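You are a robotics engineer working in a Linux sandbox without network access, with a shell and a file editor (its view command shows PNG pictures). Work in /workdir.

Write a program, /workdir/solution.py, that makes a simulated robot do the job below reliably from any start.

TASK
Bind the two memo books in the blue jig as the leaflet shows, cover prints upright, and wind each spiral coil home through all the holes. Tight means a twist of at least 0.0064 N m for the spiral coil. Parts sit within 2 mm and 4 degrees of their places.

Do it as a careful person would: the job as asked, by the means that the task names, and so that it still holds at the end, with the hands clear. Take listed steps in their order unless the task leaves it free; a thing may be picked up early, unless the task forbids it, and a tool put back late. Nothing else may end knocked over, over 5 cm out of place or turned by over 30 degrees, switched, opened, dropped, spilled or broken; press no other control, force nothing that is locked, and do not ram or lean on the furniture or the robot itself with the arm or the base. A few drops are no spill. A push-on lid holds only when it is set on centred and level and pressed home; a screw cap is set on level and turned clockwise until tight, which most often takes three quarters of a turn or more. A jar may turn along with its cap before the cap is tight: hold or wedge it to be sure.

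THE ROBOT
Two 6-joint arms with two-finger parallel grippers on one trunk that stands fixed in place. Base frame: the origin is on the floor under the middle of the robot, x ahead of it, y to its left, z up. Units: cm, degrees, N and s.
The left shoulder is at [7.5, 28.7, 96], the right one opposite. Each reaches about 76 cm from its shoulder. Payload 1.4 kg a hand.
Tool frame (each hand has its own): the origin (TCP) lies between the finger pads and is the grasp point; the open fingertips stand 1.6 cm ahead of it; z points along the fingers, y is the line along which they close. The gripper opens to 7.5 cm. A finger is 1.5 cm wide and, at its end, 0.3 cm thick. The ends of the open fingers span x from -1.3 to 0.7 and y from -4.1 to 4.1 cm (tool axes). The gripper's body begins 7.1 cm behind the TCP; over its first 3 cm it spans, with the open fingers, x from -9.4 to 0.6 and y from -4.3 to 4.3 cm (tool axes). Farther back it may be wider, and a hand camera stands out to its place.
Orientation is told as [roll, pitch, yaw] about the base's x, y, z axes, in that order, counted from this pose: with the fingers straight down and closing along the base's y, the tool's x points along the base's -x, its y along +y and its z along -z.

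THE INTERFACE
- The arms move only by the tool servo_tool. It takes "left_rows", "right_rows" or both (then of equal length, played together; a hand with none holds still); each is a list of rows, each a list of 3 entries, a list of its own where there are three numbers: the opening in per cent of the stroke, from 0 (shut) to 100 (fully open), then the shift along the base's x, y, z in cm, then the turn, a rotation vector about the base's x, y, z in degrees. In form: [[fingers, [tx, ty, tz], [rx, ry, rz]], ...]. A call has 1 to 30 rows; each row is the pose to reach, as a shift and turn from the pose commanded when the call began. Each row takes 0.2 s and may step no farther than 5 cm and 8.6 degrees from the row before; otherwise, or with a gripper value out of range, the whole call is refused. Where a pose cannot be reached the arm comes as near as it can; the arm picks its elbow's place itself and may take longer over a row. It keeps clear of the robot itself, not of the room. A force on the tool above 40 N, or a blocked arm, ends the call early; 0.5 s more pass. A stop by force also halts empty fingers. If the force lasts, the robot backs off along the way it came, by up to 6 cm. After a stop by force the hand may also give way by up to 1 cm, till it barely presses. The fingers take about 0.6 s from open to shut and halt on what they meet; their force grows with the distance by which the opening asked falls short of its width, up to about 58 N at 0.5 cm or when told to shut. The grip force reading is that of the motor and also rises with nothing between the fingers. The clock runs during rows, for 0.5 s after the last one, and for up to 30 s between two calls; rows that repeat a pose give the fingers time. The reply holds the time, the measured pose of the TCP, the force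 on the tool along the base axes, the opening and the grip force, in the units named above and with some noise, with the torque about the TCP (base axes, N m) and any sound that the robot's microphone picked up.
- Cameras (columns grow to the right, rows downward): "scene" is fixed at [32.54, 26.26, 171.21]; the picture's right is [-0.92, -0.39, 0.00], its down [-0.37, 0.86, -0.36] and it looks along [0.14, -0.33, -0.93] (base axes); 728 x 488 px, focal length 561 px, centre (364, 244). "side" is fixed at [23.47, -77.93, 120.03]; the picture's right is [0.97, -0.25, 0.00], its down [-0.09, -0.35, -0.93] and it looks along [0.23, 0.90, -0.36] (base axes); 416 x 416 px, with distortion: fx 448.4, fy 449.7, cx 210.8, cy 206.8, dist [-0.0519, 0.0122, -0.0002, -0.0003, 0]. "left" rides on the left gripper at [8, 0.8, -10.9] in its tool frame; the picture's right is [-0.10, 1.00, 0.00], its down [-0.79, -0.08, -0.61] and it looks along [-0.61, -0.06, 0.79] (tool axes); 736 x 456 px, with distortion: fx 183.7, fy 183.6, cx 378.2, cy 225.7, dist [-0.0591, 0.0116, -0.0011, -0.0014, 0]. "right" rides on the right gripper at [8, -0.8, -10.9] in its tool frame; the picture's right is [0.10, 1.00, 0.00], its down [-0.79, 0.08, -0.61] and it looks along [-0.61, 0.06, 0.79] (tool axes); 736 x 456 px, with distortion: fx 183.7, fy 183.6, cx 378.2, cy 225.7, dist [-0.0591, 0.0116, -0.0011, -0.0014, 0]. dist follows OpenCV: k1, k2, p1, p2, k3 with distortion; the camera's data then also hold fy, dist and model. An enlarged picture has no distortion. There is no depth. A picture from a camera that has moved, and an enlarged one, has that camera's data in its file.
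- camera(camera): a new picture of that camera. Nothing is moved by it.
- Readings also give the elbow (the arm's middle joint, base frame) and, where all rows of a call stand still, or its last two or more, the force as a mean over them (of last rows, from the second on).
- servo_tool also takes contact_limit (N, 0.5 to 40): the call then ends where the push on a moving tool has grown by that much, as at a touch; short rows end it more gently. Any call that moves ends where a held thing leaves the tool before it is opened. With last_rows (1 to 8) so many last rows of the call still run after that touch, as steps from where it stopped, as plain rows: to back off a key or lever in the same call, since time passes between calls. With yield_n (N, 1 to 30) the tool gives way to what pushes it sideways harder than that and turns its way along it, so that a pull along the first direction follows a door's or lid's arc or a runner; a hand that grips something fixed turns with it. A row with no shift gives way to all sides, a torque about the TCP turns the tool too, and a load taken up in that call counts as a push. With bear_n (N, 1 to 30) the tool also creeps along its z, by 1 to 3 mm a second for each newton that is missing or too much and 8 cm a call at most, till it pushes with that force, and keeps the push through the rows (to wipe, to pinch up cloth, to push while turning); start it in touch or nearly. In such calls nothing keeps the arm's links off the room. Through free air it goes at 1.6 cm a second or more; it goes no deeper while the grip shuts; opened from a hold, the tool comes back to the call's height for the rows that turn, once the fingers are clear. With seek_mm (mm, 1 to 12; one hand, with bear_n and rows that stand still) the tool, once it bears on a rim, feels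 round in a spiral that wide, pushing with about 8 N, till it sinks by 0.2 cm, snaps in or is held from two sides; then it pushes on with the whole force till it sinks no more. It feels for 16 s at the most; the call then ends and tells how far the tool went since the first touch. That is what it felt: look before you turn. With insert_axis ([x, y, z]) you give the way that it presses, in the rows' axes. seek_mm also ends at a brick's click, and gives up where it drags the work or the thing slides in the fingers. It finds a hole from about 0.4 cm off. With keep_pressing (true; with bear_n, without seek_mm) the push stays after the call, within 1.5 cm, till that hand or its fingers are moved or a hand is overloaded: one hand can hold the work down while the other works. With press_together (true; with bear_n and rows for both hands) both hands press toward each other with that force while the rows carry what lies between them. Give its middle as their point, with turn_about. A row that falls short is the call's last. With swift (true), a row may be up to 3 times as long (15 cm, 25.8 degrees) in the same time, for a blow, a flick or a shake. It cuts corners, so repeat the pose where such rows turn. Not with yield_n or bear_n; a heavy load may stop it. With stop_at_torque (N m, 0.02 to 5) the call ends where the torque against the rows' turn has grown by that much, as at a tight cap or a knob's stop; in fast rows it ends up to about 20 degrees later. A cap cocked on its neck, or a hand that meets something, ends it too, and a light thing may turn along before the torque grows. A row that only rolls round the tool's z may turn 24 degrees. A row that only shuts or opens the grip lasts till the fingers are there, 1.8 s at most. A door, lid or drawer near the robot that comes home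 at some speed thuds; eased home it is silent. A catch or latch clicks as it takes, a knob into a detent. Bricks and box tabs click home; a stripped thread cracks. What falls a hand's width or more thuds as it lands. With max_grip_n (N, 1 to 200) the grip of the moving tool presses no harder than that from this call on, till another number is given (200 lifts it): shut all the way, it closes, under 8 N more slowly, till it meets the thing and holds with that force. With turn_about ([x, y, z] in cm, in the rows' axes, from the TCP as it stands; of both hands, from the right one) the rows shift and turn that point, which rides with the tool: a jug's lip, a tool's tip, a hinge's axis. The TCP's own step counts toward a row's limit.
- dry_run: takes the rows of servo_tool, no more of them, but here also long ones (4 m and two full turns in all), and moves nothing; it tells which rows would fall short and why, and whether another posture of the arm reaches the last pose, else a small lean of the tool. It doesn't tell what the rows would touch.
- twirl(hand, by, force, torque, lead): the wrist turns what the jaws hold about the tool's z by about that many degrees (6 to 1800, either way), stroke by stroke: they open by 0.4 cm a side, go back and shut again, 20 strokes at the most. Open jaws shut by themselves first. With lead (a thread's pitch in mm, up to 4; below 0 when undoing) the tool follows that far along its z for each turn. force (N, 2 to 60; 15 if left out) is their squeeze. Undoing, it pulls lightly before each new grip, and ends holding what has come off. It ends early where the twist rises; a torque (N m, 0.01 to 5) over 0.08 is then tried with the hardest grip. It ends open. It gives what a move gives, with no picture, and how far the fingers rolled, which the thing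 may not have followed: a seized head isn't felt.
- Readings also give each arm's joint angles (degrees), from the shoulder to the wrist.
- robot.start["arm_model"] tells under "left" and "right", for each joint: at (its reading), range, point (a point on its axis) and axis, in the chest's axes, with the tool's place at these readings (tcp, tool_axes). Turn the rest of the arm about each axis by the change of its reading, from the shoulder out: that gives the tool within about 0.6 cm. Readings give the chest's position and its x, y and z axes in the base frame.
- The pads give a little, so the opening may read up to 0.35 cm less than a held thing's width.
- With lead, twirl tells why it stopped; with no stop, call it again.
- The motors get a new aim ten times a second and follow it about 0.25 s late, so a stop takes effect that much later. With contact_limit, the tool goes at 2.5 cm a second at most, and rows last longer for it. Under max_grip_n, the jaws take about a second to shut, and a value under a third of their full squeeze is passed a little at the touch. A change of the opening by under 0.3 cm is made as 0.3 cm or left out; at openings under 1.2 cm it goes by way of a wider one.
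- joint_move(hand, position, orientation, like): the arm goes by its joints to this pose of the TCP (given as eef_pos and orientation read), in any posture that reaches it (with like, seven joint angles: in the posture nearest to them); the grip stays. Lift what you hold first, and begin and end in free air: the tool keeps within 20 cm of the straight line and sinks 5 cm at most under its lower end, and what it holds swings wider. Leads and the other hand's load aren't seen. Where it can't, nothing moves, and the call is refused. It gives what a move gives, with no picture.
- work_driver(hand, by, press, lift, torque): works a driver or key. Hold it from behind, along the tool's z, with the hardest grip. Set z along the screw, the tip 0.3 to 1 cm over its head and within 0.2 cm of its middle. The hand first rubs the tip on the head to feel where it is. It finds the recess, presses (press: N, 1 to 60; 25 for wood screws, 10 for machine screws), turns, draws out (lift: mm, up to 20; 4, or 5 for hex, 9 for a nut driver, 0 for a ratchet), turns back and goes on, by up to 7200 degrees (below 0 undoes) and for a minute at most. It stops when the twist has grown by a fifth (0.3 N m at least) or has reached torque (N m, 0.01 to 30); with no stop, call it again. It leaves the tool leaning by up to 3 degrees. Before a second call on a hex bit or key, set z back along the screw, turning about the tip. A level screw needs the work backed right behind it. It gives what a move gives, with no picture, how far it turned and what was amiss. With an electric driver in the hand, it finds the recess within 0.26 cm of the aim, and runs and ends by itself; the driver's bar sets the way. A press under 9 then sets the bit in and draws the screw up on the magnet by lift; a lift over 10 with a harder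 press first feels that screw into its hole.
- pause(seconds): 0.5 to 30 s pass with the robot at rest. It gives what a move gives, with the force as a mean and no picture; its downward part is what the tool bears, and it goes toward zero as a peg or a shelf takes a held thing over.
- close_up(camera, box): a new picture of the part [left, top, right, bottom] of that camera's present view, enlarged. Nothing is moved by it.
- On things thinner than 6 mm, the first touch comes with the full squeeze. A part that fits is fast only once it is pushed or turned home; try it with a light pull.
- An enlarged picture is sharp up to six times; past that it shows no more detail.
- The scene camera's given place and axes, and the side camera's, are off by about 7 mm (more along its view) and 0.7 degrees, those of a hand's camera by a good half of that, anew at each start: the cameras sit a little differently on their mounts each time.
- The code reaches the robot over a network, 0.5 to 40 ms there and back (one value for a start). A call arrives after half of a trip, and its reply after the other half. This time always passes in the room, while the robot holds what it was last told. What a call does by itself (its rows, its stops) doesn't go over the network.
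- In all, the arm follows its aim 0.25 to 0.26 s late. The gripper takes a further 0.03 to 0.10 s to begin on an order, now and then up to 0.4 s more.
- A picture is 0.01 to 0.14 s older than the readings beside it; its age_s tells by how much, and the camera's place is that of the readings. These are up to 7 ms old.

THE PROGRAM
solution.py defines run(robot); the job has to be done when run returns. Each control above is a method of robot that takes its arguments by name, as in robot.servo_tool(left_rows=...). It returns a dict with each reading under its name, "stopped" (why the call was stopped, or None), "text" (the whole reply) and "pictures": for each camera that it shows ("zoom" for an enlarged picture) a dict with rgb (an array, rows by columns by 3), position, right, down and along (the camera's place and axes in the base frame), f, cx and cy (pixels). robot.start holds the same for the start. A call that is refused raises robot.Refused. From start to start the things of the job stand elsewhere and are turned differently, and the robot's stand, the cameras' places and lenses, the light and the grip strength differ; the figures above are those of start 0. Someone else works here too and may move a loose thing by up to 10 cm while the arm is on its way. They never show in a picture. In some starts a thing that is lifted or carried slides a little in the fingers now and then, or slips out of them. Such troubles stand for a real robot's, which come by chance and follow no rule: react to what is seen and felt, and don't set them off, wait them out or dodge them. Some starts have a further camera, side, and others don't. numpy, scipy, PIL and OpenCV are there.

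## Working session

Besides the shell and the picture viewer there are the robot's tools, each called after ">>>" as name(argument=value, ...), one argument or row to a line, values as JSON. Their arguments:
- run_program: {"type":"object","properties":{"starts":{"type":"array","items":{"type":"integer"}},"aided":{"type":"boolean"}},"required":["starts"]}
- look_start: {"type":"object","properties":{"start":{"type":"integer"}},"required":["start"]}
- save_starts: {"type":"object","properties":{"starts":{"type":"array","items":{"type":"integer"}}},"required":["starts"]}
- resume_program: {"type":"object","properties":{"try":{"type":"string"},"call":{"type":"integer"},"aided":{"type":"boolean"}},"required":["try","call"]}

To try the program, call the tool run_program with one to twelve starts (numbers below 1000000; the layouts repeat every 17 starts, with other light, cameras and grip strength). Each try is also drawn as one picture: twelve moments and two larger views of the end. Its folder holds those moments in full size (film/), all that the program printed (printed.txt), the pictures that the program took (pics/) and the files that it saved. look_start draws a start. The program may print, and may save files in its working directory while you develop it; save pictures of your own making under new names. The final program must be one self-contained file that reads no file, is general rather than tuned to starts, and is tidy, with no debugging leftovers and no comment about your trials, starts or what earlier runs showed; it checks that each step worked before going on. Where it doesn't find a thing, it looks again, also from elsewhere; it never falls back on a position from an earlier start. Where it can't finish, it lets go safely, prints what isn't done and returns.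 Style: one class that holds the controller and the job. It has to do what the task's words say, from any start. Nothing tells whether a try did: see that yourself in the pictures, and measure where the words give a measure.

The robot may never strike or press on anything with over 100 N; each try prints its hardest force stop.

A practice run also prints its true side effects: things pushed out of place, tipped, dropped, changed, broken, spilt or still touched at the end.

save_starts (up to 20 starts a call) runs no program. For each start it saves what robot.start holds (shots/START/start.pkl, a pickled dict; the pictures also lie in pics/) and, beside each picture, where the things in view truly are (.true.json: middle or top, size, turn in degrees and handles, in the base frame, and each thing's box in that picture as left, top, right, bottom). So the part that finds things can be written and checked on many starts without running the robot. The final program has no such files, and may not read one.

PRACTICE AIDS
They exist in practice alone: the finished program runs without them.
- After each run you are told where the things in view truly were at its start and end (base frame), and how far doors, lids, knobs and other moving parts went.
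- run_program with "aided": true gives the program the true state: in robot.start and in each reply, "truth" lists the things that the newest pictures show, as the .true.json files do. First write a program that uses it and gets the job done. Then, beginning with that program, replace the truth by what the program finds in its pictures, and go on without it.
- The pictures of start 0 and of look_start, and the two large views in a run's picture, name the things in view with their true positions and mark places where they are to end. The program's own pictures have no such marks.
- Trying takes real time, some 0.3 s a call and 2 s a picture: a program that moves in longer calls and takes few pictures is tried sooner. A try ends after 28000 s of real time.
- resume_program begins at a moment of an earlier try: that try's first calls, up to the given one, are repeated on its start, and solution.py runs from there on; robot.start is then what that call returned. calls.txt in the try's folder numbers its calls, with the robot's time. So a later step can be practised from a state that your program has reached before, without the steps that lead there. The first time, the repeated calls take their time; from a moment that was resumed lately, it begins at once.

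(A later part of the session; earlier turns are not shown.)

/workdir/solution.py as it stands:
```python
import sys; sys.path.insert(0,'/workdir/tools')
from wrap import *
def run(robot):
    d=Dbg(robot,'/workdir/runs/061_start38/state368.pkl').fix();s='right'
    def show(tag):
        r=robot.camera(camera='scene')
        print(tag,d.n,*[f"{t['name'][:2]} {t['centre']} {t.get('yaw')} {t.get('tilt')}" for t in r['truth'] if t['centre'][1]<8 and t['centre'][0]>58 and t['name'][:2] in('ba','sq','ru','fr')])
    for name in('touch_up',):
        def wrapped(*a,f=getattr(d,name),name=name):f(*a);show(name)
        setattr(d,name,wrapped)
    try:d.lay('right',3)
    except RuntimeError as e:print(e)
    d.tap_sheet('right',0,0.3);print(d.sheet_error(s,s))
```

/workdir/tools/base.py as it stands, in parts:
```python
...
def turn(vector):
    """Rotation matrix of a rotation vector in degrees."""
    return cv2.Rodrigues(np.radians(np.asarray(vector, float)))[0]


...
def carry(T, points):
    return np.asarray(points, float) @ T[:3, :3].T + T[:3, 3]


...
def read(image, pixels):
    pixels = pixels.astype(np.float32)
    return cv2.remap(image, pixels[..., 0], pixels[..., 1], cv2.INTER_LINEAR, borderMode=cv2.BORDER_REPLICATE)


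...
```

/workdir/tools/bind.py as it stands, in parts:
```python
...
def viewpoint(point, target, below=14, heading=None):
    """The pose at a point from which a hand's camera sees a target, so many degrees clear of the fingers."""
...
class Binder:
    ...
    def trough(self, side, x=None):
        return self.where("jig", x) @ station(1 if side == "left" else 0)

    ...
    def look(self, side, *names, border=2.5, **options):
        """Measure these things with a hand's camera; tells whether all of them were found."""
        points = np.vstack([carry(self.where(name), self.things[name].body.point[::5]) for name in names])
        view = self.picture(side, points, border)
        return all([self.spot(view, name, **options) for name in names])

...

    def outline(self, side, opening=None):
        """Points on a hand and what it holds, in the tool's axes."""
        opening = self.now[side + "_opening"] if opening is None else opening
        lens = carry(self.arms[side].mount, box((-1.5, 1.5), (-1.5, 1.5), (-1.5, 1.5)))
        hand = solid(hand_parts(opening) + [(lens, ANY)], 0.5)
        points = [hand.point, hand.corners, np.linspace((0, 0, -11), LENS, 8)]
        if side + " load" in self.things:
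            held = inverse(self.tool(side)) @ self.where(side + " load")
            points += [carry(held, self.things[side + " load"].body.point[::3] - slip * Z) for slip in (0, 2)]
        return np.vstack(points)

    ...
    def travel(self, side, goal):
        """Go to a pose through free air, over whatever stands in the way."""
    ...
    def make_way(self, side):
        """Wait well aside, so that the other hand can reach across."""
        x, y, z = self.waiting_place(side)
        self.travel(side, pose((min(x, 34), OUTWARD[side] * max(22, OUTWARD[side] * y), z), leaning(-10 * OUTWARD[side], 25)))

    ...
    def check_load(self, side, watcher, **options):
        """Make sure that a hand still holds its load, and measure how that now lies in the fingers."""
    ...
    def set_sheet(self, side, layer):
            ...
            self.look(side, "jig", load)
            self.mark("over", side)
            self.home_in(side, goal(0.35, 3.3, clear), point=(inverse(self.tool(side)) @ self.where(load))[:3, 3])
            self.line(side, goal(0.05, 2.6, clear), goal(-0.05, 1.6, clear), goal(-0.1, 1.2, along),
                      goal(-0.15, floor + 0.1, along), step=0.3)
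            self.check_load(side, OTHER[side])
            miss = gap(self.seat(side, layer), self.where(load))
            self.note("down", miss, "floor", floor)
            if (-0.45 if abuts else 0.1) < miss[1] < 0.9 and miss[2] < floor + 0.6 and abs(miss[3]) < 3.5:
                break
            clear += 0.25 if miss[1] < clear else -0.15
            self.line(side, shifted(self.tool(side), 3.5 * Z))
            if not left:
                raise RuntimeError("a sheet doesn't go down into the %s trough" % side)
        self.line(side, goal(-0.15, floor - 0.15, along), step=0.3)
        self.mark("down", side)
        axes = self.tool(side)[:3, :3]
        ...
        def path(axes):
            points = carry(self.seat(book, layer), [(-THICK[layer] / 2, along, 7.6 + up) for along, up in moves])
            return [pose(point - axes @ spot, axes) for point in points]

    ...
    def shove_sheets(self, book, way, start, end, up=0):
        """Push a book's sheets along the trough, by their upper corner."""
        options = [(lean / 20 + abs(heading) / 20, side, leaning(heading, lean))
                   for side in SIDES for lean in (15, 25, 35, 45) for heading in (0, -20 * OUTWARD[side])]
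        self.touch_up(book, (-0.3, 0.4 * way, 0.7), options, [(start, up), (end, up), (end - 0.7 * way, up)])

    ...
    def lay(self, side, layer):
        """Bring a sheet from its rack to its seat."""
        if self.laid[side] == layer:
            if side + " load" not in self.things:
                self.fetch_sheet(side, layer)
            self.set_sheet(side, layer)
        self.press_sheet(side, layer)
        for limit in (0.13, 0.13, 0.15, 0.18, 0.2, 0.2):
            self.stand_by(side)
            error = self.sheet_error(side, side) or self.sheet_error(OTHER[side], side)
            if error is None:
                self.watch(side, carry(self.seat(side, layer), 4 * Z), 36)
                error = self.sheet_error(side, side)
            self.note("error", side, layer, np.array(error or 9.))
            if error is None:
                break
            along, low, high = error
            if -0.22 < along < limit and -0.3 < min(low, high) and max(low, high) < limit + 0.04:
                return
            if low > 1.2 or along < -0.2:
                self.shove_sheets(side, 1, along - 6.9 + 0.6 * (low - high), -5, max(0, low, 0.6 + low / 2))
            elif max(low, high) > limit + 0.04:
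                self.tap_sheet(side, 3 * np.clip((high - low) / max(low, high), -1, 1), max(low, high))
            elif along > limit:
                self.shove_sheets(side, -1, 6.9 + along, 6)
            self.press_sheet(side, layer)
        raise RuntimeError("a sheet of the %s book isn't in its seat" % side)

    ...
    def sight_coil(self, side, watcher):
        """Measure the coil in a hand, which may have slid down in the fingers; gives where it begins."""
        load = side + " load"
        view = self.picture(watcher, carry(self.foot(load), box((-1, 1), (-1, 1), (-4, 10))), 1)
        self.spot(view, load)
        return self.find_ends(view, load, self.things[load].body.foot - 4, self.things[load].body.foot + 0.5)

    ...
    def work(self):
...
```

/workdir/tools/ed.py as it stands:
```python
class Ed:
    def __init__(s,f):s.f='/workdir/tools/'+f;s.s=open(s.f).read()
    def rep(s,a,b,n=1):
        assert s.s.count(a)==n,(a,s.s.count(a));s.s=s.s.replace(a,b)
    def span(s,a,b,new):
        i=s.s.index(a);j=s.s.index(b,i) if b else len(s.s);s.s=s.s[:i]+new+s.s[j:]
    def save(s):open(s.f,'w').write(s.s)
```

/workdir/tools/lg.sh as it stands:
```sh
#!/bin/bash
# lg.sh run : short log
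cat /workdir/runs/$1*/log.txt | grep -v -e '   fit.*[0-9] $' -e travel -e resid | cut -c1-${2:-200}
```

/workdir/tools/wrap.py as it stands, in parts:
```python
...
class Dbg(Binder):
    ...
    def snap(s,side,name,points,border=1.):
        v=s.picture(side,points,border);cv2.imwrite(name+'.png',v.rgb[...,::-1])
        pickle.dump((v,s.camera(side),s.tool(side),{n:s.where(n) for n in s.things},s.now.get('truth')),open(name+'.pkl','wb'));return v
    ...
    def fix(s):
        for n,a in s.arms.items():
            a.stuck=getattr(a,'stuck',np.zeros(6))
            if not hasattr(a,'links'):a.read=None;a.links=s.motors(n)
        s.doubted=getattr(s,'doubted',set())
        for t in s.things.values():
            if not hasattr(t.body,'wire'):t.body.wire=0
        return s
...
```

```bash
cd /workdir/tools; python3 - <<'E'
from ed import Ed
e=Ed('bind.py')
e.rep('''                self.shove_sheets(side, 1, along - 6.9 + 0.6 * (low - high), -5, max(0, low, 0.6 + low / 2))
''','''                corner = along - 6.35 + 0.6 * (low - high)
                self.shove_sheets(side, 1, corner - 0.55, corner + 1.3, max(0, low))
''')
e.save()
E
cat fake.py | head -70; export OMP_NUM_THREADS=1 OPENBLAS_NUM_THREADS=1; (timeout 560 python3 fake.py 0-8 > /tmp/f1.txt 2>&1 & timeout 560 python3 fake.py 9-16 > /tmp/f2.txt 2>&1; wait); cat /tmp/f1.txt /tmp/f2.txt | cut -c1-200
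```

```text
import sys,pickle,json,glob,time
sys.path.insert(0,'/workdir/tools')
import bind
from bind import *
np.set_printoptions(precision=2,suppress=True,linewidth=220)
JIGS=[(62,-.5),(52,4.5),(47,9.5),(52,9.5),(62,9.5),(52,-.5),(57,4.5),(47,9.5),(57,9.5),(57,4.5),(52,9.5),(52,4.5),(47,-.5),(52,14.5),(52,4.5),(62,-.5),(52,9.5)]
def layout(s):
    T={}
    for f in sorted(glob.glob(f'/workdir/shots/{s}/pics/*.true.json')):
        for t in json.load(open(f))['things']:T[(t['name'],tuple(t['centre']))]=t
    r=sorted([t for t in T.values() if t['name']=='sheet rack'],key=lambda t:-t['centre'][1]);b=[t for t in T.values() if t['name']=='peg board'][0]
    f=lambda t:(*t['centre'][:2],t['yaw']+90)
    return {'jig':(*JIGS[s],0),'left rack':f(r[0]),'right rack':f(r[1]),'peg board':f(b)}
def random_layout(k):
    r=np.random.default_rng(k);J=np.array(JIGS[r.integers(17)]);J=np.array([J[0],JIGS[r.integers(17)][1]])
    while 1:
        L={'jig':(*J,0),'left rack':(J[0]-r.uniform(4,19),J[1]+r.uniform(15,28),r.uniform(-37,37)),'right rack':(J[0]-r.uniform(4,19),J[1]-r.uniform(15,28),r.uniform(-37,37)),'peg board':(J[0]-r.uniform(8,21),J[1]+r.uniform(-8,9),r.uniform(-37,37))}
        half={'jig':(4,16),'left rack':(6.9,6.4),'right rack':(6.9,6.4),'peg board':(2.5,7)}
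        R={n:((v[0],v[1]),(2*half[n][0]+1.,2*half[n][1]+1.),v[2]) for n,v in L.items()};N=list(R)
        if not any(cv2.rotatedRectangleIntersection(R[a],R[b])[0] for i,a in enumerate(N) for b in N[:i]):return L
class Robot:
    class Refused(Exception):pass
    def __init__(s,k):s.start=pickle.load(open(f'/workdir/shots/{k%17}/start.pkl','rb'))
class Fake(Binder):
    verbose=False
    def __init__(s,k,L=None):
        s.q={};s.L=L or (layout(k%17) if k<1000 else random_layout(k));s.log=[];s.phase='';s.worst={};s.caught=False
        super().__init__(Robot(k))
        r=np.random.default_rng(k)
        for side in SIDES:
            if k>=17:s.x[s.slots[side].start:][:6]=r.normal(0,1,6)*[1.5,.7,.8,3,1.3,2.2]+[0,-1,.5,0,0,0]
    def motors(s,side):
        if side not in s.q:s.q[side]=super().motors(side)
        return s.q[side]
    def joints(s,side):return s.motors(side)
    def flag(s,what,v):
        import inspect
        where='/'.join(f.function for f in inspect.stack()[2:7] if f.function not in('persist','work','line','<module>','main','drive'))
        key=(s.phase,where,what);s.worst[key]=max(s.worst.get(key,0),v)
    def drive(s,side,path,slack=False,**o):
        P=[s.tool(side,q=q) for q in path];pts=s.outline(side)
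        skip=[side+' rack','jig','left sheet','right sheet','left coil','right coil','coil'] if s.inline else []
        if s.inline and s.phase.startswith('bind'):skip=skip[1:]+['coils','peg board']
        r=s.room_left(pts,P,s.obstacles(side,skip))
        r=min(r,s.arm_room(side,path,s.obstacles(side)))
        if r<.7 and s.inline:s.flag('tight by',.7-r)
        step=np.abs(np.diff([s.q[side]]+list(path),axis=0)).max()
        if step>12:s.flag('jump',step)
        s.q[side]=np.array(path[-1])
    inline=False
    def line(s,side,*g,**o):
        s.inline=True;super().line(side,*g,**o);s.inline=False
        m=np.linalg.norm(gap(s.tool(side),g[-1])*[1,1,1,.26,.26,.26])
        if m>.15:s.flag('miss',m)
    def grip(s,side,opening,force=200):
        s.arms[side].opening=opening
        if opening==0 and force==20:opening=1.72
        elif opening==0 and force==3:opening=1.72
        elif opening==0:opening=THICK[min(3,s.laid[side])]-.05
        s.now[side+'_opening']=opening;return opening
    def picture(s,side,*a,**k):return Record(side=side)
    def weigh(s,*a,**k):return True
    def check_load(s,*a,**k):pass
    def sheet_error(s,side,book):
        name,layer=book+' sheet',s.laid[book]-1
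        s.expect(name,solid([sheet_part(book,layer)],1),inverse(s.where('jig'))@s.seat(book,layer),[0]*6,'jig');return 0,0,1e-3
    def discover(s,view,name,parts,xs,ys,yaws):
        x,y,a=s.L[name]
        if not(xs[0]<x<xs[1] and ys[0]<y<ys[1]):s.flag('outside search '+name,1)
        s.expect(name,parts,pose((x,y,74),turn(Z*a)),[0]*6);return True
0 [(62, 0, 0), (48, 20, 16), (45, -25, -8), (47, -4, 13)] Stopped: a sheet doesn't go down into the left trough. Not done: layin 7s
     laying the back board of the left book: TROUBLE a sheet doesn't go down into the left trough
      back board of the left book fetch_sheet/lay tight by 1.55
      back board of the left book set_sheet/lay tight by 0.95
      back board of the left book travel/let_go/worker travel tight 0.00
      back board of the left book let_go tight by 2.10
1 [(52, 4, 0), (38, 26, -6), (35, -17, -3), (35, 9, -23)] Stopped: a sheet doesn't go down into the left trough. Not done: layin 7s
     laying the back board of the left book: TROUBLE a sheet doesn't go down into the left trough
      back board of the left book fetch_sheet/lay tight by 1.55
      back board of the left book set_sheet/lay tight by 0.99
      back board of the left book travel/let_go/worker travel tight 0.06
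      back board of the left book let_go tight by 2.10
2 [(47, 10, 0), (30, 33, 3), (30, -9, 19), (27, 13, 7)] Stopped: a sheet doesn't go down into the left trough. Not done: layin 7s
     laying the back board of the left book: TROUBLE a sheet doesn't go down into the left trough
      back board of the left book fetch_sheet/lay tight by 1.55
      back board of the left book set_sheet/lay tight by 0.99
      back board of the left book travel/let_go/worker travel tight 0.00
      back board of the left book let_go tight by 2.10
3 [(52, 10, 0), (38, 25, -13), (41, -11, 27), (34, 7, -29)] Stopped: a sheet doesn't go down into the left trough. Not done: layin 7s
     laying the back board of the left book: TROUBLE a sheet doesn't go down into the left trough
      back board of the left book fetch_sheet/lay tight by 1.55
      back board of the left book set_sheet/lay tight by 0.99
      back board of the left book travel/let_go/worker travel tight 0.00
      back board of the left book let_go tight by 2.10
4 [(62, 10, 0), (44, 32, 3), (51, -11, 10), (44, 7, -8)] Stopped: a sheet doesn't go down into the left trough. Not done: layin 7s
     laying the back board of the left book: TROUBLE a sheet doesn't go down into the left trough
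      back board of the left book fetch_sheet/lay tight by 1.55
      back board of the left book set_sheet/lay tight by 0.99
      back board of the left book travel/let_go/worker travel tight 0.00
      back board of the left book let_go tight by 2.10
5 [(52, 0, 0), (34, 18, 13), (34, -17, 8), (41, 0, 6)] Stopped: a sheet doesn't go down into the left trough. Not done: layin 6s
     laying the back board of the left book: TROUBLE a sheet doesn't go down into the left trough
      back board of the left book fetch_sheet/lay tight by 1.55
      back board of the left book set_sheet/lay tight by 0.99
      back board of the left book travel/let_go/worker travel tight 0.00
      back board of the left book let_go tight by 2.10
6 [(57, 4, 0), (52, 30, 27), (43, -16, -10), (44, 4, 34)] Stopped: a sheet doesn't go down into the left trough. Not done: layin 7s
     laying the back board of the left book: TROUBLE a sheet doesn't go down into the left trough
      back board of the left book fetch_sheet/lay tight by 1.55
      back board of the left book set_sheet/lay tight by 0.99
      back board of the left book travel/let_go/worker travel tight 0.00
      back board of the left book let_go tight by 2.10
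7 [(47, 10, 0), (34, 33, -11), (32, -12, -36), (35, 12, -10)] Stopped: a sheet doesn't go down into the left trough. Not done: layin 6s
     laying the back board of the left book: TROUBLE a sheet doesn't go down into the left trough
      back board of the left book fetch_sheet/lay tight by 1.55
      back board of the left book set_sheet/lay tight by 0.99
      back board of the left book travel/let_go/worker travel tight 0.00
      back board of the left book let_go tight by 2.10
8 [(57, 10, 0), (53, 36, 4), (43, -6, 1), (48, 12, 3)] Stopped: a sheet doesn't go down into the left trough. Not done: layin 7s
     laying the back board of the left book: TROUBLE a sheet doesn't go down into the left trough
      back board of the left book fetch_sheet/lay tight by 1.50
      back board of the left book set_sheet/lay tight by 0.99
      back board of the left book travel/let_go/worker travel tight 0.08
      back board of the left book let_go tight by 2.11
      back board of the left book let_go/worker/run miss 0.24
      back board of the left book withdraw/worker/run miss 1.46
9 [(57, 4, 0), (38, 30, 2), (39, -19, 4), (42, 13, 9)] Stopped: a sheet doesn't go down into the left trough. Not done: layin 8s
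     laying the back board of the left book: TROUBLE a sheet doesn't go down into the left trough
      back board of the left book fetch_sheet/lay tight by 1.55
      back board of the left book set_sheet/lay tight by 0.99
      back board of the left book travel/let_go/worker travel tight 0.00
      back board of the left book let_go tight by 2.10
10 [(52, 10, 0), (37, 29, -16), (38, -6, 3), (40, 12, 28)] Stopped: a sheet doesn't go down into the left trough. Not done: layin 7s
     laying the back board of the left book: TROUBLE a sheet doesn't go down into the left trough
      back board of the left book fetch_sheet/lay tight by 1.55
      back board of the left book set_sheet/lay tight by 0.99
      back board of the left book travel/let_go/worker travel tight 0.11
      back board of the left book let_go tight by 2.10
11 [(52, 4, 0), (42, 28, 16), (39, -18, -9), (36, -1, -37)] Stopped: a sheet doesn't go down into the left trough. Not done: layin 7s
     laying the back board of the left book: TROUBLE a sheet doesn't go down into the left trough
      back board of the left book fetch_sheet/lay tight by 1.55
      back board of the left book set_sheet/lay tight by 0.99
      back board of the left book travel/let_go/worker travel tight 0.00
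      back board of the left book let_go tight by 2.10
12 [(47, 0, 0), (34, 27, -6), (34, -25, -10), (38, -8, 23)] Stopped: a sheet doesn't go down into the left trough. Not done: layin 7s
     laying the back board of the left book: TROUBLE a sheet doesn't go down into the left trough
      back board of the left book fetch_sheet/lay tight by 1.55
      back board of the left book set_sheet/lay tight by 0.99
      back board of the left book travel/let_go/worker travel tight 0.00
      back board of the left book let_go tight by 2.10
13 [(52, 14, 0), (43, 39, -14), (39, 0, 2), (38, 18, -15)] Stopped: a sheet doesn't go down into the left trough. Not done: layin 7s
     laying the back board of the left book: TROUBLE a sheet doesn't go down into the left trough
      back board of the left book fetch_sheet/lay tight by 1.55
      back board of the left book set_sheet/lay tight by 0.99
      back board of the left book travel/let_go/worker travel tight 0.00
      back board of the left book let_go tight by 2.10
14 [(52, 4, 0), (40, 24, -11), (40, -12, -3), (43, 3, -9)] Stopped: a sheet doesn't go down into the left trough. Not done: layin 7s
     laying the back board of the left book: TROUBLE a sheet doesn't go down into the left trough
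      back board of the left book fetch_sheet/lay tight by 1.55
      back board of the left book set_sheet/lay tight by 0.99
      back board of the left book travel/let_go/worker travel tight 0.00
      back board of the left book let_go tight by 2.10
15 [(62, 0, 0), (50, 22, 25), (44, -18, 9), (41, 5, -6)] Stopped: a sheet doesn't go down into the left trough. Not done: layin 7s
     laying the back board of the left book: TROUBLE a sheet doesn't go down into the left trough
      back board of the left book fetch_sheet/lay tight by 1.55
      back board of the left book set_sheet/lay tight by 0.95
      back board of the left book travel/let_go/worker travel tight 0.00
      back board of the left book let_go tight by 2.10
16 [(52, 10, 0), (39, 33, 30), (35, -13, -22), (33, 16, 34)] Stopped: a sheet doesn't go down into the left trough. Not done: layin 7s
     laying the back board of the left book: TROUBLE a sheet doesn't go down into the left trough
      back board of the left book fetch_sheet/lay tight by 1.55
      back board of the left book set_sheet/lay tight by 0.99
      back board of the left book travel/let_go/worker travel tight 0.00
      back board of the left book let_go tight by 2.10
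```

```bash
cd /workdir/tools; python3 - <<'E'
from ed import Ed
e=Ed('bind.py')
e.rep("(-0.45 if abuts else 0.1) < miss[1]","(-0.7 if abuts else 0.1) < miss[1]")
e.rep('''    def outline(self, side, opening=None):
        """Points on a hand and what it holds, in the tool's axes."""''','''    def outline(self, side, opening=None, slip=2):
        """Points on a hand and on what it holds, also where that may slip to, in the tool's axes."""''')
e.rep("body.point[::3] - slip * Z) for slip in (0, 2)]","body.point[::3] - down * Z) for down in (0, slip)]")
e.save()
e=Ed('fake.py')
e.rep("pts=s.outline(side)","pts=s.outline(side,slip=0)")
e.rep("    def check_load(s,*a,**k):pass\n","    def check_load(s,*a,**k):pass\n    def sight_coil(s,side,w):return s.things[side+' load'].body.foot\n")
e.save()
E
export OMP_NUM_THREADS=1 OPENBLAS_NUM_THREADS=1; (timeout 560 python3 fake.py 0-8 > /tmp/f1.txt 2>&1 & timeout 560 python3 fake.py 9-16 > /tmp/f2.txt 2>&1; wait); cat /tmp/f1.txt /tmp/f2.txt | sed 's/\[(.*)\]//' | cut -c1-160 | head -60
```

```text
0  Both books are bound. 20s
1  Both books are bound. 18s
2  Both books are bound. 20s
3  Both books are bound. 19s
4  Both books are bound. 25s
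     plan right 0 3.57 [28, -1] 5 -26
5  Both books are bound. 17s
6  Both books are bound. 17s
7  Both books are bound. 19s
8  Both books are bound. 18s
      back board of the left book press_sheet/lay tight by 0.40
9  Both books are bound. 21s
10  Both books are bound. 17s
11  Both books are bound. 19s
12  Both books are bound. 22s
13  Both books are bound. 20s
     binding the right book travel/fetch_coil/bind travel tight 0.00
14  Both books are bound. 17s
15  Both books are bound. 21s
16  Both books are bound. 18s
```

```bash
cd /workdir; cat > tools/dev_solution.py <<'E'
import sys; sys.path.insert(0,'/workdir/tools')
from wrap import *
def run(robot):
    d=Dbg(robot);d.cases=True;d.work()
E
cp tools/dev_solution.py solution.py
```

```text
(no output)
```

>>> run_program(
  starts=[55,53,35,37,24,26],
)

```text
start 55: the program ran to its end; ended at 286 s after 149 calls; force stops 0; side effects: none; picture: runs/069_start55/film.png
truly, at the start (base frame, cm): back board middle [49.7, 32.0, 78.4], turned -87.0 degrees; squared block middle [46.1, 31.8, 78.4], turned -87.0 degrees; ruled block middle [42.5, 31.6, 78.4], turned -87.0 degrees; front cover middle [38.9, 31.4, 78.4], turned -87.0 degrees; back board middle [56.1, -10.0, 78.4], turned -80.0 degrees; squared block middle [52.5, -10.7, 78.4], turned -80.0 degrees; ruled block middle [49.0, -11.3, 78.4], turned -80.0 degrees; front cover middle [45.5, -12.0, 78.4], turned -80.0 degrees; spiral coil middle [44.6, 11.0, 80.1], turned -98.0 degrees; spiral coil middle [43.5, 3.1, 80.1], turned -98.0 degrees; sheet rack middle [44.3, 31.7, 75.3], turned -87.0 degrees; peg board middle [44.0, 7.0, 76.1], turned -98.0 degrees; sheet rack middle [50.8, -11.0, 75.3], turned -80.0 degrees
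truly, at the end (base frame, cm): back board middle [62.4, 17.0, 79.3], turned -90.0 degrees; squared block middle [46.1, 31.8, 78.4], turned -86.0 degrees; ruled block middle [42.5, 31.6, 78.4], turned -86.0 degrees; front cover middle [38.9, 31.4, 78.4], turned -86.0 degrees; back board middle [54.2, 1.3, 74.5], turned -90.0 degrees; squared block middle [52.4, -10.9, 78.4], turned -80.0 degrees; ruled block middle [48.8, -11.5, 78.4], turned -80.0 degrees; front cover middle [45.3, -12.1, 78.4], turned -80.0 degrees; spiral coil middle [44.6, 11.0, 80.1], turned -98.0 degrees; spiral coil middle [43.5, 3.1, 80.1], turned -98.0 degrees; sheet rack middle [44.3, 31.7, 75.3], turned -86.0 degrees; sheet rack middle [50.6, -11.2, 75.3], turned -80.0 degrees; peg board middle [44.0, 7.0, 76.1], turned -98.0 degrees; leaflet middle [78.2, 13.5, 87.3], turned -78.0 degrees; parts bin middle [22.0, 64.0, 109.3], turned 0.0 degrees
call 76 TROUBLE the right hand's load isn't to be seen
call 94 TROUBLE the right hand has missed its sheet
call 119 TROUBLE the right hand's load isn't to be seen
call 129 TROUBLE the right hand's load isn't to be seen
Stopped: the right hand's load isn't to be seen. Not done: laying the back board of the right book; laying the squared block of the left book; laying the squared block of the right book; laying the ruled block of the left book; laying the ruled block of the right book; laying the cover of the left book; laying the cover of the right book; binding the left book; binding the right book.

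start 53: the program ran to its end; ended at 1234 s after 523 calls; force stops 0; side effects: none; picture: runs/069_start53/film.png
truly, at the start (base frame, cm): back board middle [35.5, 33.0, 78.4], turned -87.0 degrees; squared block middle [31.9, 32.8, 78.4], turned -87.0 degrees; ruled block middle [28.3, 32.6, 78.4], turned -87.0 degrees; front cover middle [24.7, 32.4, 78.4], turned -87.0 degrees; back board middle [35.5, -7.5, 78.4], turned -71.0 degrees; squared block middle [32.1, -8.6, 78.4], turned -71.0 degrees; ruled block middle [28.7, -9.8, 78.4], turned -71.0 degrees; front cover middle [25.3, -11.0, 78.4], turned -71.0 degrees; spiral coil middle [26.1, 16.6, 80.1], turned -83.0 degrees; spiral coil middle [27.0, 8.7, 80.1], turned -83.0 degrees; sheet rack middle [30.1, 32.7, 75.3], turned -87.0 degrees; sheet rack middle [30.4, -9.2, 75.3], turned -71.0 degrees; peg board middle [26.6, 12.7, 76.1], turned -83.0 degrees; leaflet middle [67.2, 5.8, 87.3], turned -89.0 degrees
truly, at the end (base frame, cm): back board middle [47.4, 17.7, 79.3], turned -90.0 degrees; squared block middle [32.2, 32.8, 78.4], turned -86.0 degrees; ruled block middle [28.6, 32.6, 78.4], turned -86.0 degrees; front cover middle [25.0, 32.3, 78.4], turned -86.0 degrees; back board middle [35.5, -7.5, 78.4], turned -71.0 degrees; squared block middle [32.1, -8.6, 78.4], turned -71.0 degrees; ruled block middle [28.7, -9.8, 78.4], turned -71.0 degrees; front cover middle [25.3, -11.0, 78.4], turned -71.0 degrees; spiral coil middle [26.1, 16.6, 80.1], turned -83.0 degrees; spiral coil middle [27.0, 8.7, 80.1], turned -83.0 degrees; sheet rack middle [30.4, -9.2, 75.3], turned -71.0 degrees; sheet rack middle [30.3, 32.7, 75.3], turned -86.0 degrees; peg board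 middle [26.6, 12.7, 76.1], turned -83.0 degrees; leaflet middle [67.2, 5.8, 87.3], turned -89.0 degrees
call 172 TROUBLE a sheet of the left book isn't in its seat
call 286 TROUBLE a sheet of the left book isn't in its seat
call 400 TROUBLE a sheet of the left book isn't in its seat
call 514 TROUBLE a sheet of the left book isn't in its seat
Stopped: a sheet of the left book isn't in its seat. Not done: laying the back board of the left book; laying the back board of the right book; laying the squared block of the left book; laying the squared block of the right book; laying the ruled block of the left book; laying the ruled block of the right book; laying the cover of the left book; laying the cover of the right book; binding the left book; binding the right book.

start 35: the program ran to its end; ended at 1060 s after 520 calls; force stops 0; side effects: none; picture: runs/069_start35/film.png
truly, at the start (base frame, cm): back board middle [42.8, 25.0, 78.4], turned -96.0 degrees; squared block middle [39.3, 25.4, 78.4], turned -96.0 degrees; ruled block middle [35.7, 25.8, 78.4], turned -96.0 degrees; front cover middle [32.1, 26.2, 78.4], turned -96.0 degrees; back board middle [40.2, -16.8, 78.4], turned -93.0 degrees; squared block middle [36.6, -16.7, 78.4], turned -93.0 degrees; ruled block middle [33.0, -16.5, 78.4], turned -93.0 degrees; front cover middle [29.4, -16.3, 78.4], turned -93.0 degrees; spiral coil middle [36.4, 12.4, 80.1], turned -113.0 degrees; spiral coil middle [33.3, 5.0, 80.1], turned -113.0 degrees; sheet rack middle [37.5, 25.6, 75.3], turned -96.0 degrees; sheet rack middle [34.8, -16.6, 75.3], turned -93.0 degrees; peg board middle [34.8, 8.7, 76.1], turned -113.0 degrees; leaflet middle [66.7, -4.8, 87.3], turned -87.0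 degrees; parts bin middle [12.0, 59.0, 109.3], turned 0.0 degrees
truly, at the end (base frame, cm): back board middle [52.4, 12.1, 79.3], turned -90.0 degrees; squared block middle [52.1, 12.0, 79.4], turned -90.0 degrees; ruled block middle [51.7, 12.0, 79.5], turned -90.0 degrees; front cover middle [51.4, 12.0, 79.6], turned -90.0 degrees; back board middle [52.3, -3.4, 79.3], turned -90.0 degrees; squared block middle [52.1, -3.4, 79.4], turned -90.0 degrees; ruled block middle [51.7, -3.4, 79.5], turned -90.0 degrees; front cover middle [51.4, -3.4, 79.6], turned -90.0 degrees; spiral coil middle [52.3, 18.3, 81.0], turned -100.0 degrees; spiral coil middle [52.3, 3.0, 81.0], turned -145.0 degrees; sheet rack middle [35.1, -16.6, 75.3], turned -92.0 degrees; sheet rack middle [37.5, 25.6, 75.3], turned -96.0 degrees; peg board middle [34.9, 8.6, 76.1], turned -113.0 degrees; leaflet middle [66.7, -4.8, 87.3], turned -87.0 degrees; parts bin middle [12.0, 59.0, 109.3], turned 0.0 degrees
Both books are bound.

start 37: the program ran to its end; ended at 1328 s after 628 calls; force stops 0; side effects: none; picture: runs/069_start37/film.png
truly, at the start (base frame, cm): back board middle [43.8, 23.6, 78.4], turned -103.0 degrees; squared block middle [40.3, 24.5, 78.4], turned -103.0 degrees; ruled block middle [36.8, 25.3, 78.4], turned -103.0 degrees; front cover middle [33.3, 26.1, 78.4], turned -103.0 degrees; back board middle [45.8, -8.8, 78.4], turned -63.0 degrees; squared block middle [42.6, -10.5, 78.4], turned -63.0 degrees; ruled block middle [39.4, -12.1, 78.4], turned -63.0 degrees; front cover middle [36.2, -13.8, 78.4], turned -63.0 degrees; spiral coil middle [36.0, 10.2, 80.1], turned -119.0 degrees; spiral coil middle [32.2, 3.2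, 80.1], turned -119.0 degrees; sheet rack middle [38.5, 24.8, 75.3], turned -103.0 degrees; peg board middle [34.1, 6.7, 76.1], turned -119.0 degrees; type galley middle [41.5, -65.5, 74.4], turned -90.0 degrees; sheet rack middle [41.0, -11.3, 75.3], turned -63.0 degrees; leaflet middle [70.2, 13.4, 87.3], turned -89.0 degrees
truly, at the end (base frame, cm): back board middle [52.4, 17.0, 79.3], turned -90.0 degrees; squared block middle [52.1, 17.0, 79.4], turned -90.0 degrees; ruled block middle [51.7, 17.0, 79.5], turned -90.0 degrees; front cover middle [51.4, 17.7, 79.6], turned -90.0 degrees; back board middle [52.4, 1.6, 79.3], turned -90.0 degrees; squared block middle [52.1, 1.6, 79.4], turned -90.0 degrees; ruled block middle [51.7, 1.6, 79.5], turned -90.0 degrees; front cover middle [36.8, -13.4, 78.4], turned -64.0 degrees; spiral coil middle [36.0, 10.2, 80.1], turned -119.0 degrees; spiral coil middle [32.2, 3.2, 80.1], turned -119.0 degrees; sheet rack middle [38.9, 24.8, 75.3], turned -103.0 degrees; sheet rack middle [41.6, -11.0, 75.3], turned -64.0 degrees; peg board middle [34.1, 6.7, 76.1], turned -119.0 degrees; leaflet middle [70.2, 13.4, 87.3], turned -89.0 degrees; parts bin middle [12.0, 64.0, 109.3], turned 0.0 degrees
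call 262 TROUBLE a sheet doesn't go down into the left trough
call 395 TROUBLE a sheet of the left book isn't in its seat
call 506 TROUBLE a sheet of the left book isn't in its seat
call 619 TROUBLE a sheet of the left book isn't in its seat
Stopped: a sheet of the left book isn't in its seat. Not done: laying the cover of the left book; laying the cover of the right book; binding the left book; binding the right book.

start 24: the program ran to its end; ended at 1196 s after 533 calls; force stops 0; side effects: none; picture: runs/069_start24/film.png
truly, at the start (base frame, cm): back board middle [39.8, 31.9, 78.4], turned -101.0 degrees; squared block middle [36.3, 32.5, 78.4], turned -101.0 degrees; ruled block middle [32.7, 33.2, 78.4], turned -101.0 degrees; front cover middle [29.2, 33.9, 78.4], turned -101.0 degrees; back board middle [36.3, -14.9, 78.4], turned -126.0 degrees; squared block middle [33.4, -12.7, 78.4], turned -126.0 degrees; ruled block middle [30.5, -10.6, 78.4], turned -126.0 degrees; front cover middle [27.7, -8.5, 78.4], turned -126.0 degrees; spiral coil middle [35.3, 15.7, 80.1], turned -100.0 degrees; spiral coil middle [33.9, 7.8, 80.1], turned -100.0 degrees; sheet rack middle [34.5, 32.9, 75.3], turned -101.0 degrees; sheet rack middle [32.0, -11.7, 75.3], turned -126.0 degrees; peg board middle [34.6, 11.7, 76.1], turned -100.0 degrees; leaflet middle [67.1, 14.2, 87.3], turned -92.0 degrees; parts bin middle [7.0, 64.0, 109.3], turned 0.0 degrees
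truly, at the end (base frame, cm): back board middle [47.4, 17.8, 79.3], turned -90.0 degrees; squared block middle [36.3, 32.5, 78.4], turned -101.0 degrees; ruled block middle [32.8, 33.2, 78.4], turned -101.0 degrees; front cover middle [29.3, 33.9, 78.4], turned -101.0 degrees; back board middle [36.3, -14.9, 78.4], turned -126.0 degrees; squared block middle [33.4, -12.7, 78.4], turned -126.0 degrees; ruled block middle [30.5, -10.6, 78.4], turned -126.0 degrees; front cover middle [27.7, -8.5, 78.4], turned -126.0 degrees; spiral coil middle [35.3, 15.7, 80.1], turned -100.0 degrees; spiral coil middle [33.9, 7.8, 80.1], turned -100.0 degrees; sheet rack middle [32.0, -11.7, 75.3], turned -126.0 degrees; sheet rack middle [34.6, 32.8, 75.3], turned -101.0 degrees; peg board middle [34.6, 11.7, 76.1], turned -100.0 degrees; leaflet middle [67.1, 14.2, 87.3], turned -92.0 degrees
call 179 TROUBLE a sheet of the left book isn't in its seat
call 298 TROUBLE a sheet of the left book isn't in its seat
call 412 TROUBLE a sheet of the left book isn't in its seat
call 524 TROUBLE a sheet of the left book isn't in its seat
Stopped: a sheet of the left book isn't in its seat. Not done: laying the back board of the left book; laying the back board of the right book; laying the squared block of the left book; laying the squared block of the right book; laying the ruled block of the left book; laying the ruled block of the right book; laying the cover of the left book; laying the cover of the right book; binding the left book; binding the right book.

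start 26: the program ran to its end; ended at 998 s after 495 calls; force stops 0; side effects: none; picture: runs/069_start26/film.png
truly, at the start (base frame, cm): back board middle [43.6, 29.9, 78.4], turned -88.0 degrees; squared block middle [40.0, 29.8, 78.4], turned -88.0 degrees; ruled block middle [36.4, 29.6, 78.4], turned -88.0 degrees; front cover middle [32.8, 29.5, 78.4], turned -88.0 degrees; back board middle [43.9, -19.1, 78.4], turned -86.0 degrees; squared block middle [40.3, -19.3, 78.4], turned -86.0 degrees; ruled block middle [36.8, -19.5, 78.4], turned -86.0 degrees; front cover middle [33.2, -19.8, 78.4], turned -86.0 degrees; spiral coil middle [41.0, 17.4, 80.1], turned -81.0 degrees; spiral coil middle [42.2, 9.5, 80.1], turned -81.0 degrees; sheet rack middle [38.2, 29.7, 75.3], turned -88.0 degrees; peg board middle [41.6, 13.4, 76.1], turned -81.0 degrees; sheet rack middle [38.6, -19.4, 75.3], turned -86.0 degrees; parts bin middle [17.0, 59.0, 109.3], turned 0.0 degrees
truly, at the end (base frame, cm): back board middle [57.3, 12.1, 79.3], turned -90.0 degrees; squared block middle [57.1, 12.0, 79.4], turned -90.0 degrees; ruled block middle [56.7, 12.0, 79.5], turned -90.0 degrees; front cover middle [56.4, 12.0, 79.6], turned -90.0 degrees; back board middle [57.4, -3.3, 79.3], turned -90.0 degrees; squared block middle [57.1, -3.4, 79.4], turned -90.0 degrees; ruled block middle [56.7, -3.4, 79.5], turned -90.0 degrees; front cover middle [56.4, -3.4, 79.6], turned -90.0 degrees; spiral coil middle [57.3, 18.4, 81.0], turned -80.0 degrees; spiral coil middle [57.3, 3.0, 81.0], turned -94.0 degrees; sheet rack middle [38.3, 29.7, 75.3], turned -88.0 degrees; sheet rack middle [39.5, -19.4, 75.3], turned -87.0 degrees; peg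 board middle [41.8, 13.1, 76.1], turned -81.0 degrees; parts bin middle [17.0, 59.0, 109.3], turned 0.0 degrees
Both books are bound.
```

```bash
cd /workdir; for r in 53 24 37 35 26; do echo "--- $r"; tools/lg.sh 069_start$r 130 | grep -e '  down' -e error -e touch -e TROUBLE | awk '/TROUBLE a sheet of/{exit} {print}' | tail -n 22; done
```

```text
--- 53
   down [ -0.18   0.24   1.71   3.61 -29.19  -0.47] floor 0.1
   down [ -0.37   0.52   0.42   2.14 -27.93   0.92] floor 0.1
   error left 0 [0.82 0.13 0.05]
   touch 0.84 left [7.72 2.3  7.72 0.   6.   0.   6.7  0.   6.7  2.3 ]
   error left 0 [0.8  0.2  0.07]
   touch 0.0 left [-1.94  2.8  -1.94  0.5  -1.94 -0.5  -1.94  0.5  -1.94  2.8 ]
   error left 0 [1.06 0.14 0.04]
   touch 0.79 left [7.96 2.3  7.96 0.   6.   0.   6.7  0.   6.7  2.3 ]
   error left 0 [0.82 0.89 0.92]
   touch 0.0 left [ 0.1   3.52  0.1   1.22  0.1  -0.5   0.1   0.5   0.1   2.8 ]
   error left 0 [0.89 0.89 0.91]
   touch 0.0 left [ 0.06  3.51  0.06  1.21  0.06 -0.5   0.06  0.5   0.06  2.8 ]
   error left 0 [0.96 0.92 0.96]
   touch 0.0 right [ 0.11  3.56  0.11  1.26  0.11 -0.5   0.11  0.5   0.11  2.8 ]
--- 24
   down [  0.04   0.39   1.65   3.1  -29.71  -0.37] floor 0.1
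   down [ -0.     0.53   1.6    4.36 -29.63  -0.68] floor 0.1
   down [ -0.35   0.51   0.39   2.01 -27.87   0.97] floor 0.1
   error left 0 [ 0.84 -0.03  0.02]
   touch 0.76 left [7.74 2.3  7.74 0.   6.   0.   6.7  0.   6.7  2.3 ]
   error left 0 [ 0.84 -0.03  0.05]
   touch 0.76 left [7.74 2.3  7.74 0.   6.   0.   6.7  0.   6.7  2.3 ]
   error left 0 [ 0.83 -0.04  0.05]
   touch 0.76 left [7.73 2.3  7.73 0.   6.   0.   6.7  0.   6.7  2.3 ]
   error left 0 [ 0.84 -0.04  0.04]
   touch 0.76 left [7.74 2.3  7.74 0.   6.   0.   6.7  0.   6.7  2.3 ]
   error left 0 [ 0.83 -0.06  0.03]
   touch 0.8 left [7.73 2.3  7.73 0.   6.   0.   6.7  0.   6.7  2.3 ]
   error left 0 [ 0.84 -0.05  0.04]
   touch 0.76 left [7.74 2.3  7.74 0.   6.   0.   6.7  0.   6.7  2.3 ]
--- 37
   down [ -0.08  -0.08   0.3    0.7  -28.6    0.46] floor 0.31
   error left 2 [-0.02 -0.09 -0.05]
   down [ -0.39   0.42   0.41   1.65 -28.32   0.64] floor 0.31
   error right 2 [-0.   -0.04 -0.04]
   down [  0.09   0.44   1.89   1.42 -29.2    0.39] floor 0.62
   down [ -0.08  -0.04   0.87  -0.45 -28.64  -0.1 ] floor 0.62
   down [  0.05   0.44   1.87   1.54 -29.29   0.09] floor 0.62
   TROUBLE a sheet doesn't go down into the left trough
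   down [ -0.01   0.09   0.74  -0.74 -28.58  -0.14] floor 0.62
   down [  0.     0.85   0.7    0.37 -28.59   0.09] floor 0.62
   error left 3 [ 0.91 -0.06 -0.03]
   touch 0.76 left [7.81 2.3  7.81 0.   6.   0.   6.7  0.   6.7  2.3 ]
   error left 3 [ 0.81 -0.07 -0.03]
   touch 0.76 left [7.71 2.3  7.71 0.   6.   0.   6.7  0.   6.7  2.3 ]
   error left 3 [ 0.81 -0.07 -0.03]
   touch 0.76 left [7.71 2.3  7.71 0.   6.   0.   6.7  0.   6.7  2.3 ]
   error left 3 [ 0.81 -0.07 -0.04]
   touch 0.76 left [7.71 2.3  7.71 0.   6.   0.   6.7  0.   6.7  2.3 ]
   error left 3 [ 0.8  -0.08 -0.04]
   touch 0.76 left [7.7 2.3 7.7 0.  6.  0.  6.7 0.  6.7 2.3]
   error left 3 [ 0.81 -0.08 -0.04]
   touch 0.76 left [7.71 2.3  7.71 0.   6.   0.   6.7  0.   6.7  2.3 ]
--- 35
   down [ -0.14  -0.11   0.26   0.73 -28.43   0.43] floor 0.1
   error left 0 [ 0.05 -0.04  0.03]
   down [ -0.37   0.31   0.55   1.03 -28.52   0.93] floor 0.1
   error right 0 [ 0.05 -0.05 -0.06]
   down [ -0.04   0.03   0.24   1.64 -28.59   0.76] floor 0.19
   error left 1 [ 0.02 -0.05 -0.  ]
   down [ -0.33   0.24   0.52   1.29 -28.66   1.01] floor 0.19
   error right 1 [ 0.07 -0.03 -0.02]
   down [ -0.04   0.03   0.36   1.59 -28.38   0.78] floor 0.31
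   error left 2 [-0.04 -0.08 -0.04]
   down [ -0.29   0.33   0.43   1.46 -28.4    0.58] floor 0.31
   error right 2 [-0.06 -0.02  0.02]
   down [  0.18   0.53   1.75   1.33 -29.4    0.09] floor 0.62
   down [  0.01   0.13   0.78  -0.5  -28.85  -0.52] floor 0.62
   error left 3 [ 0.13 -0.06 -0.03]
   touch 0.76 left [7.03 2.3  7.03 0.   6.   0.   6.7  0.   6.7  2.3 ]
   error left 3 [ 0.06 -0.07 -0.03]
   down [ -0.04   0.58   1.91  -0.02 -29.21  -0.09] floor 0.62
   down [ -0.17   0.19   0.62  -0.71 -28.45  -0.06] floor 0.62
   error right 3 [ 0.01 -0.06 -0.06]
--- 26
   down [ -0.29  -0.16   0.18   1.32 -28.25   0.55] floor 0.1
   error left 0 [ 0.06 -0.06 -0.06]
   down [ -0.19   0.19   0.39   1.45 -28.81   1.04] floor 0.1
   error right 0 [ 0.06 -0.11 -0.08]
   down [ -0.05  -0.07   0.31   0.67 -28.74   0.24] floor 0.19
   error left 1 [-0.03 -0.06 -0.03]
   down [ -0.27   0.18   0.28   0.74 -28.3    0.68] floor 0.19
   error right 1 [ 0.09 -0.04 -0.06]
   down [ -0.17  -0.08   0.47   1.54 -28.5    0.63] floor 0.31
   error left 2 [-0.03 -0.09 -0.12]
   down [ -0.34   0.23   0.67   1.16 -28.68   0.76] floor 0.31
   error right 2 [-0.02 -0.12 -0.04]
   down [  0.12   0.46   1.53   3.58 -29.4    0.03] floor 0.62
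   down [  0.1    0.14   0.84  -0.15 -28.75   0.11] floor 0.62
   error left 3 [ 0.12 -0.08 -0.05]
   down [ -0.18   0.16   0.65  -0.71 -28.37  -0.24] floor 0.62
   error right 3 [ 0.03 -0.05 -0.06]
```

```bash
cd /workdir; sed -n '/step laying the back board of the right/,/TROUBLE the right hand has/p' runs/069_start55/log.txt | cut -c1-190
```

```text
== step laying the back board of the right book call 63 t=109.5
   plan right 0 6.22 [28, 1] 7 -26
   travel right room 2.69 need 2.0 0 0 q [ 17.05  67.25  27.24  78.18  63.97 -83.12]
   fit30 r right rack [ 0.08  0.03  0.2  -0.16 -0.63 -0.09] sd [0.01 0.01 0.02 0.12 0.1  0.06] share 0.81 surprise 1 
   fit31 r right rack [-0.05  0.02  0.1  -0.02 -0.21 -0.07] sd [0.01 0.01 0.01 0.11 0.1  0.07] share 0.69 surprise 2 
   astride [-0.07  0.   -0.2  -0.02 -0.05 -0.11]
== closing right call 72 t=127.0
   width 0.14 held [-0.01  0.16  0.03  0.15  0.32 -0.03]
== lifted right call 74 t=132.5
   travel right room 0.31 need 0.17 0 0 q [ 30.83  54.96  53.58  38.14  79.03 -62.29]
   fit32 r jig [-0.11 -0.07  0.1  -0.23 -0.06 -0.39] sd [0.01 0.02 0.04 0.14 0.27 0.07] share 0.72 surprise 2 
   TROUBLE the right hand's load isn't to be seen
   travel left room 6.71 need 2.0 0 0 q [  1.75  -2.54 104.93  47.85  69.62 -31.71]
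   travel right room 8.37 need 2.0 0 0 q [33.85  8.86 93.7  41.81 87.76 -4.01]
   travel right room 11.03 need 2.0 0 0 q [35.61 33.03 54.19 85.53 98.04 35.27]
   fit33 r jig [-0.12 -0.09 -0.16 -0.05  0.27 -0.05] sd [0.17 0.06 0.18 0.67 2.06 0.73] share 0.63 surprise 0 
   seek right rack 0.75 51.86 -11.1 9
   fit34 r right rack [-0.23 -0.05 -0.1   0.11  0.2   1.58] sd [0.02 0.01 0.03 0.13 0.14 0.09] share 0.70 surprise 1 
   travel right room 10.93 need 2.0 0 0 q [33.76  8.97 93.61 41.9  87.63 -4.08]
   plan right 0 5.14 [28, 1] 7 -26
   travel right room 2.69 need 2.0 0 0 q [ 16.77  64.81  32.09  75.48  64.07 -82.91]
   fit35 r right rack [-0.04  0.23  0.19 -0.09 -0.49  0.07] sd [0.01 0.01 0.02 0.14 0.12 0.07] share 0.65 surprise 1 
   fit36 r right rack [-0.12 -0.02  0.05  0.01 -0.17 -0.07] sd [0.01 0.01 0.02 0.12 0.11 0.07] share 0.63 surprise 4 
   astride [-0.05  0.02  0.19 -0.09 -0.03 -0.2 ]
== closing right call 93 t=174.5
   width 0.0 held [ 0.07 -0.13 -0.08  0.01  0.11 -0.38]
   TROUBLE the right hand has missed its sheet
```

```bash
cd /workdir; grep '^==' runs/069_start24/log.txt | head -12; cat > solution.py <<'E'
import sys; sys.path.insert(0,'/workdir/tools')
from wrap import *
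def run(robot):
    d=Dbg(robot,'/workdir/runs/069_start24/state'+open('/workdir/runs/069_start24/log.txt').read().split('== pressed left call ')[1].split()[0]+'.pkl').fix();s='left'
    d.make_way('right')
    for tag,y,h in(('far',13,-50),('near',0,20)):
        p=carry(d.trough(s),(-.5,y,1));d.travel(s,viewpoint(p+turn(Z*h)@(-6*X)+9*Z,p,20,heading=min(h,0)))
        d.look(s,'jig');d.snap(s,tag,carry(d.trough(s),box((-2,1),(y-2,y+2),(-1,3))),.3)
E
```

```text
== step finding the jig and the parts call 0 t=0.0
== step laying the back board of the left book call 32 t=56.6
== closing left call 40 t=69.7
== lifted left call 42 t=75.0
== over left call 48 t=81.5
== over left call 55 t=91.1
== over left call 62 t=100.7
== down left call 66 t=108.8
== laid left call 68 t=114.1
== pressed left call 74 t=124.1
== pressed left call 92 t=165.7
== pressed left call 108 t=205.8
```

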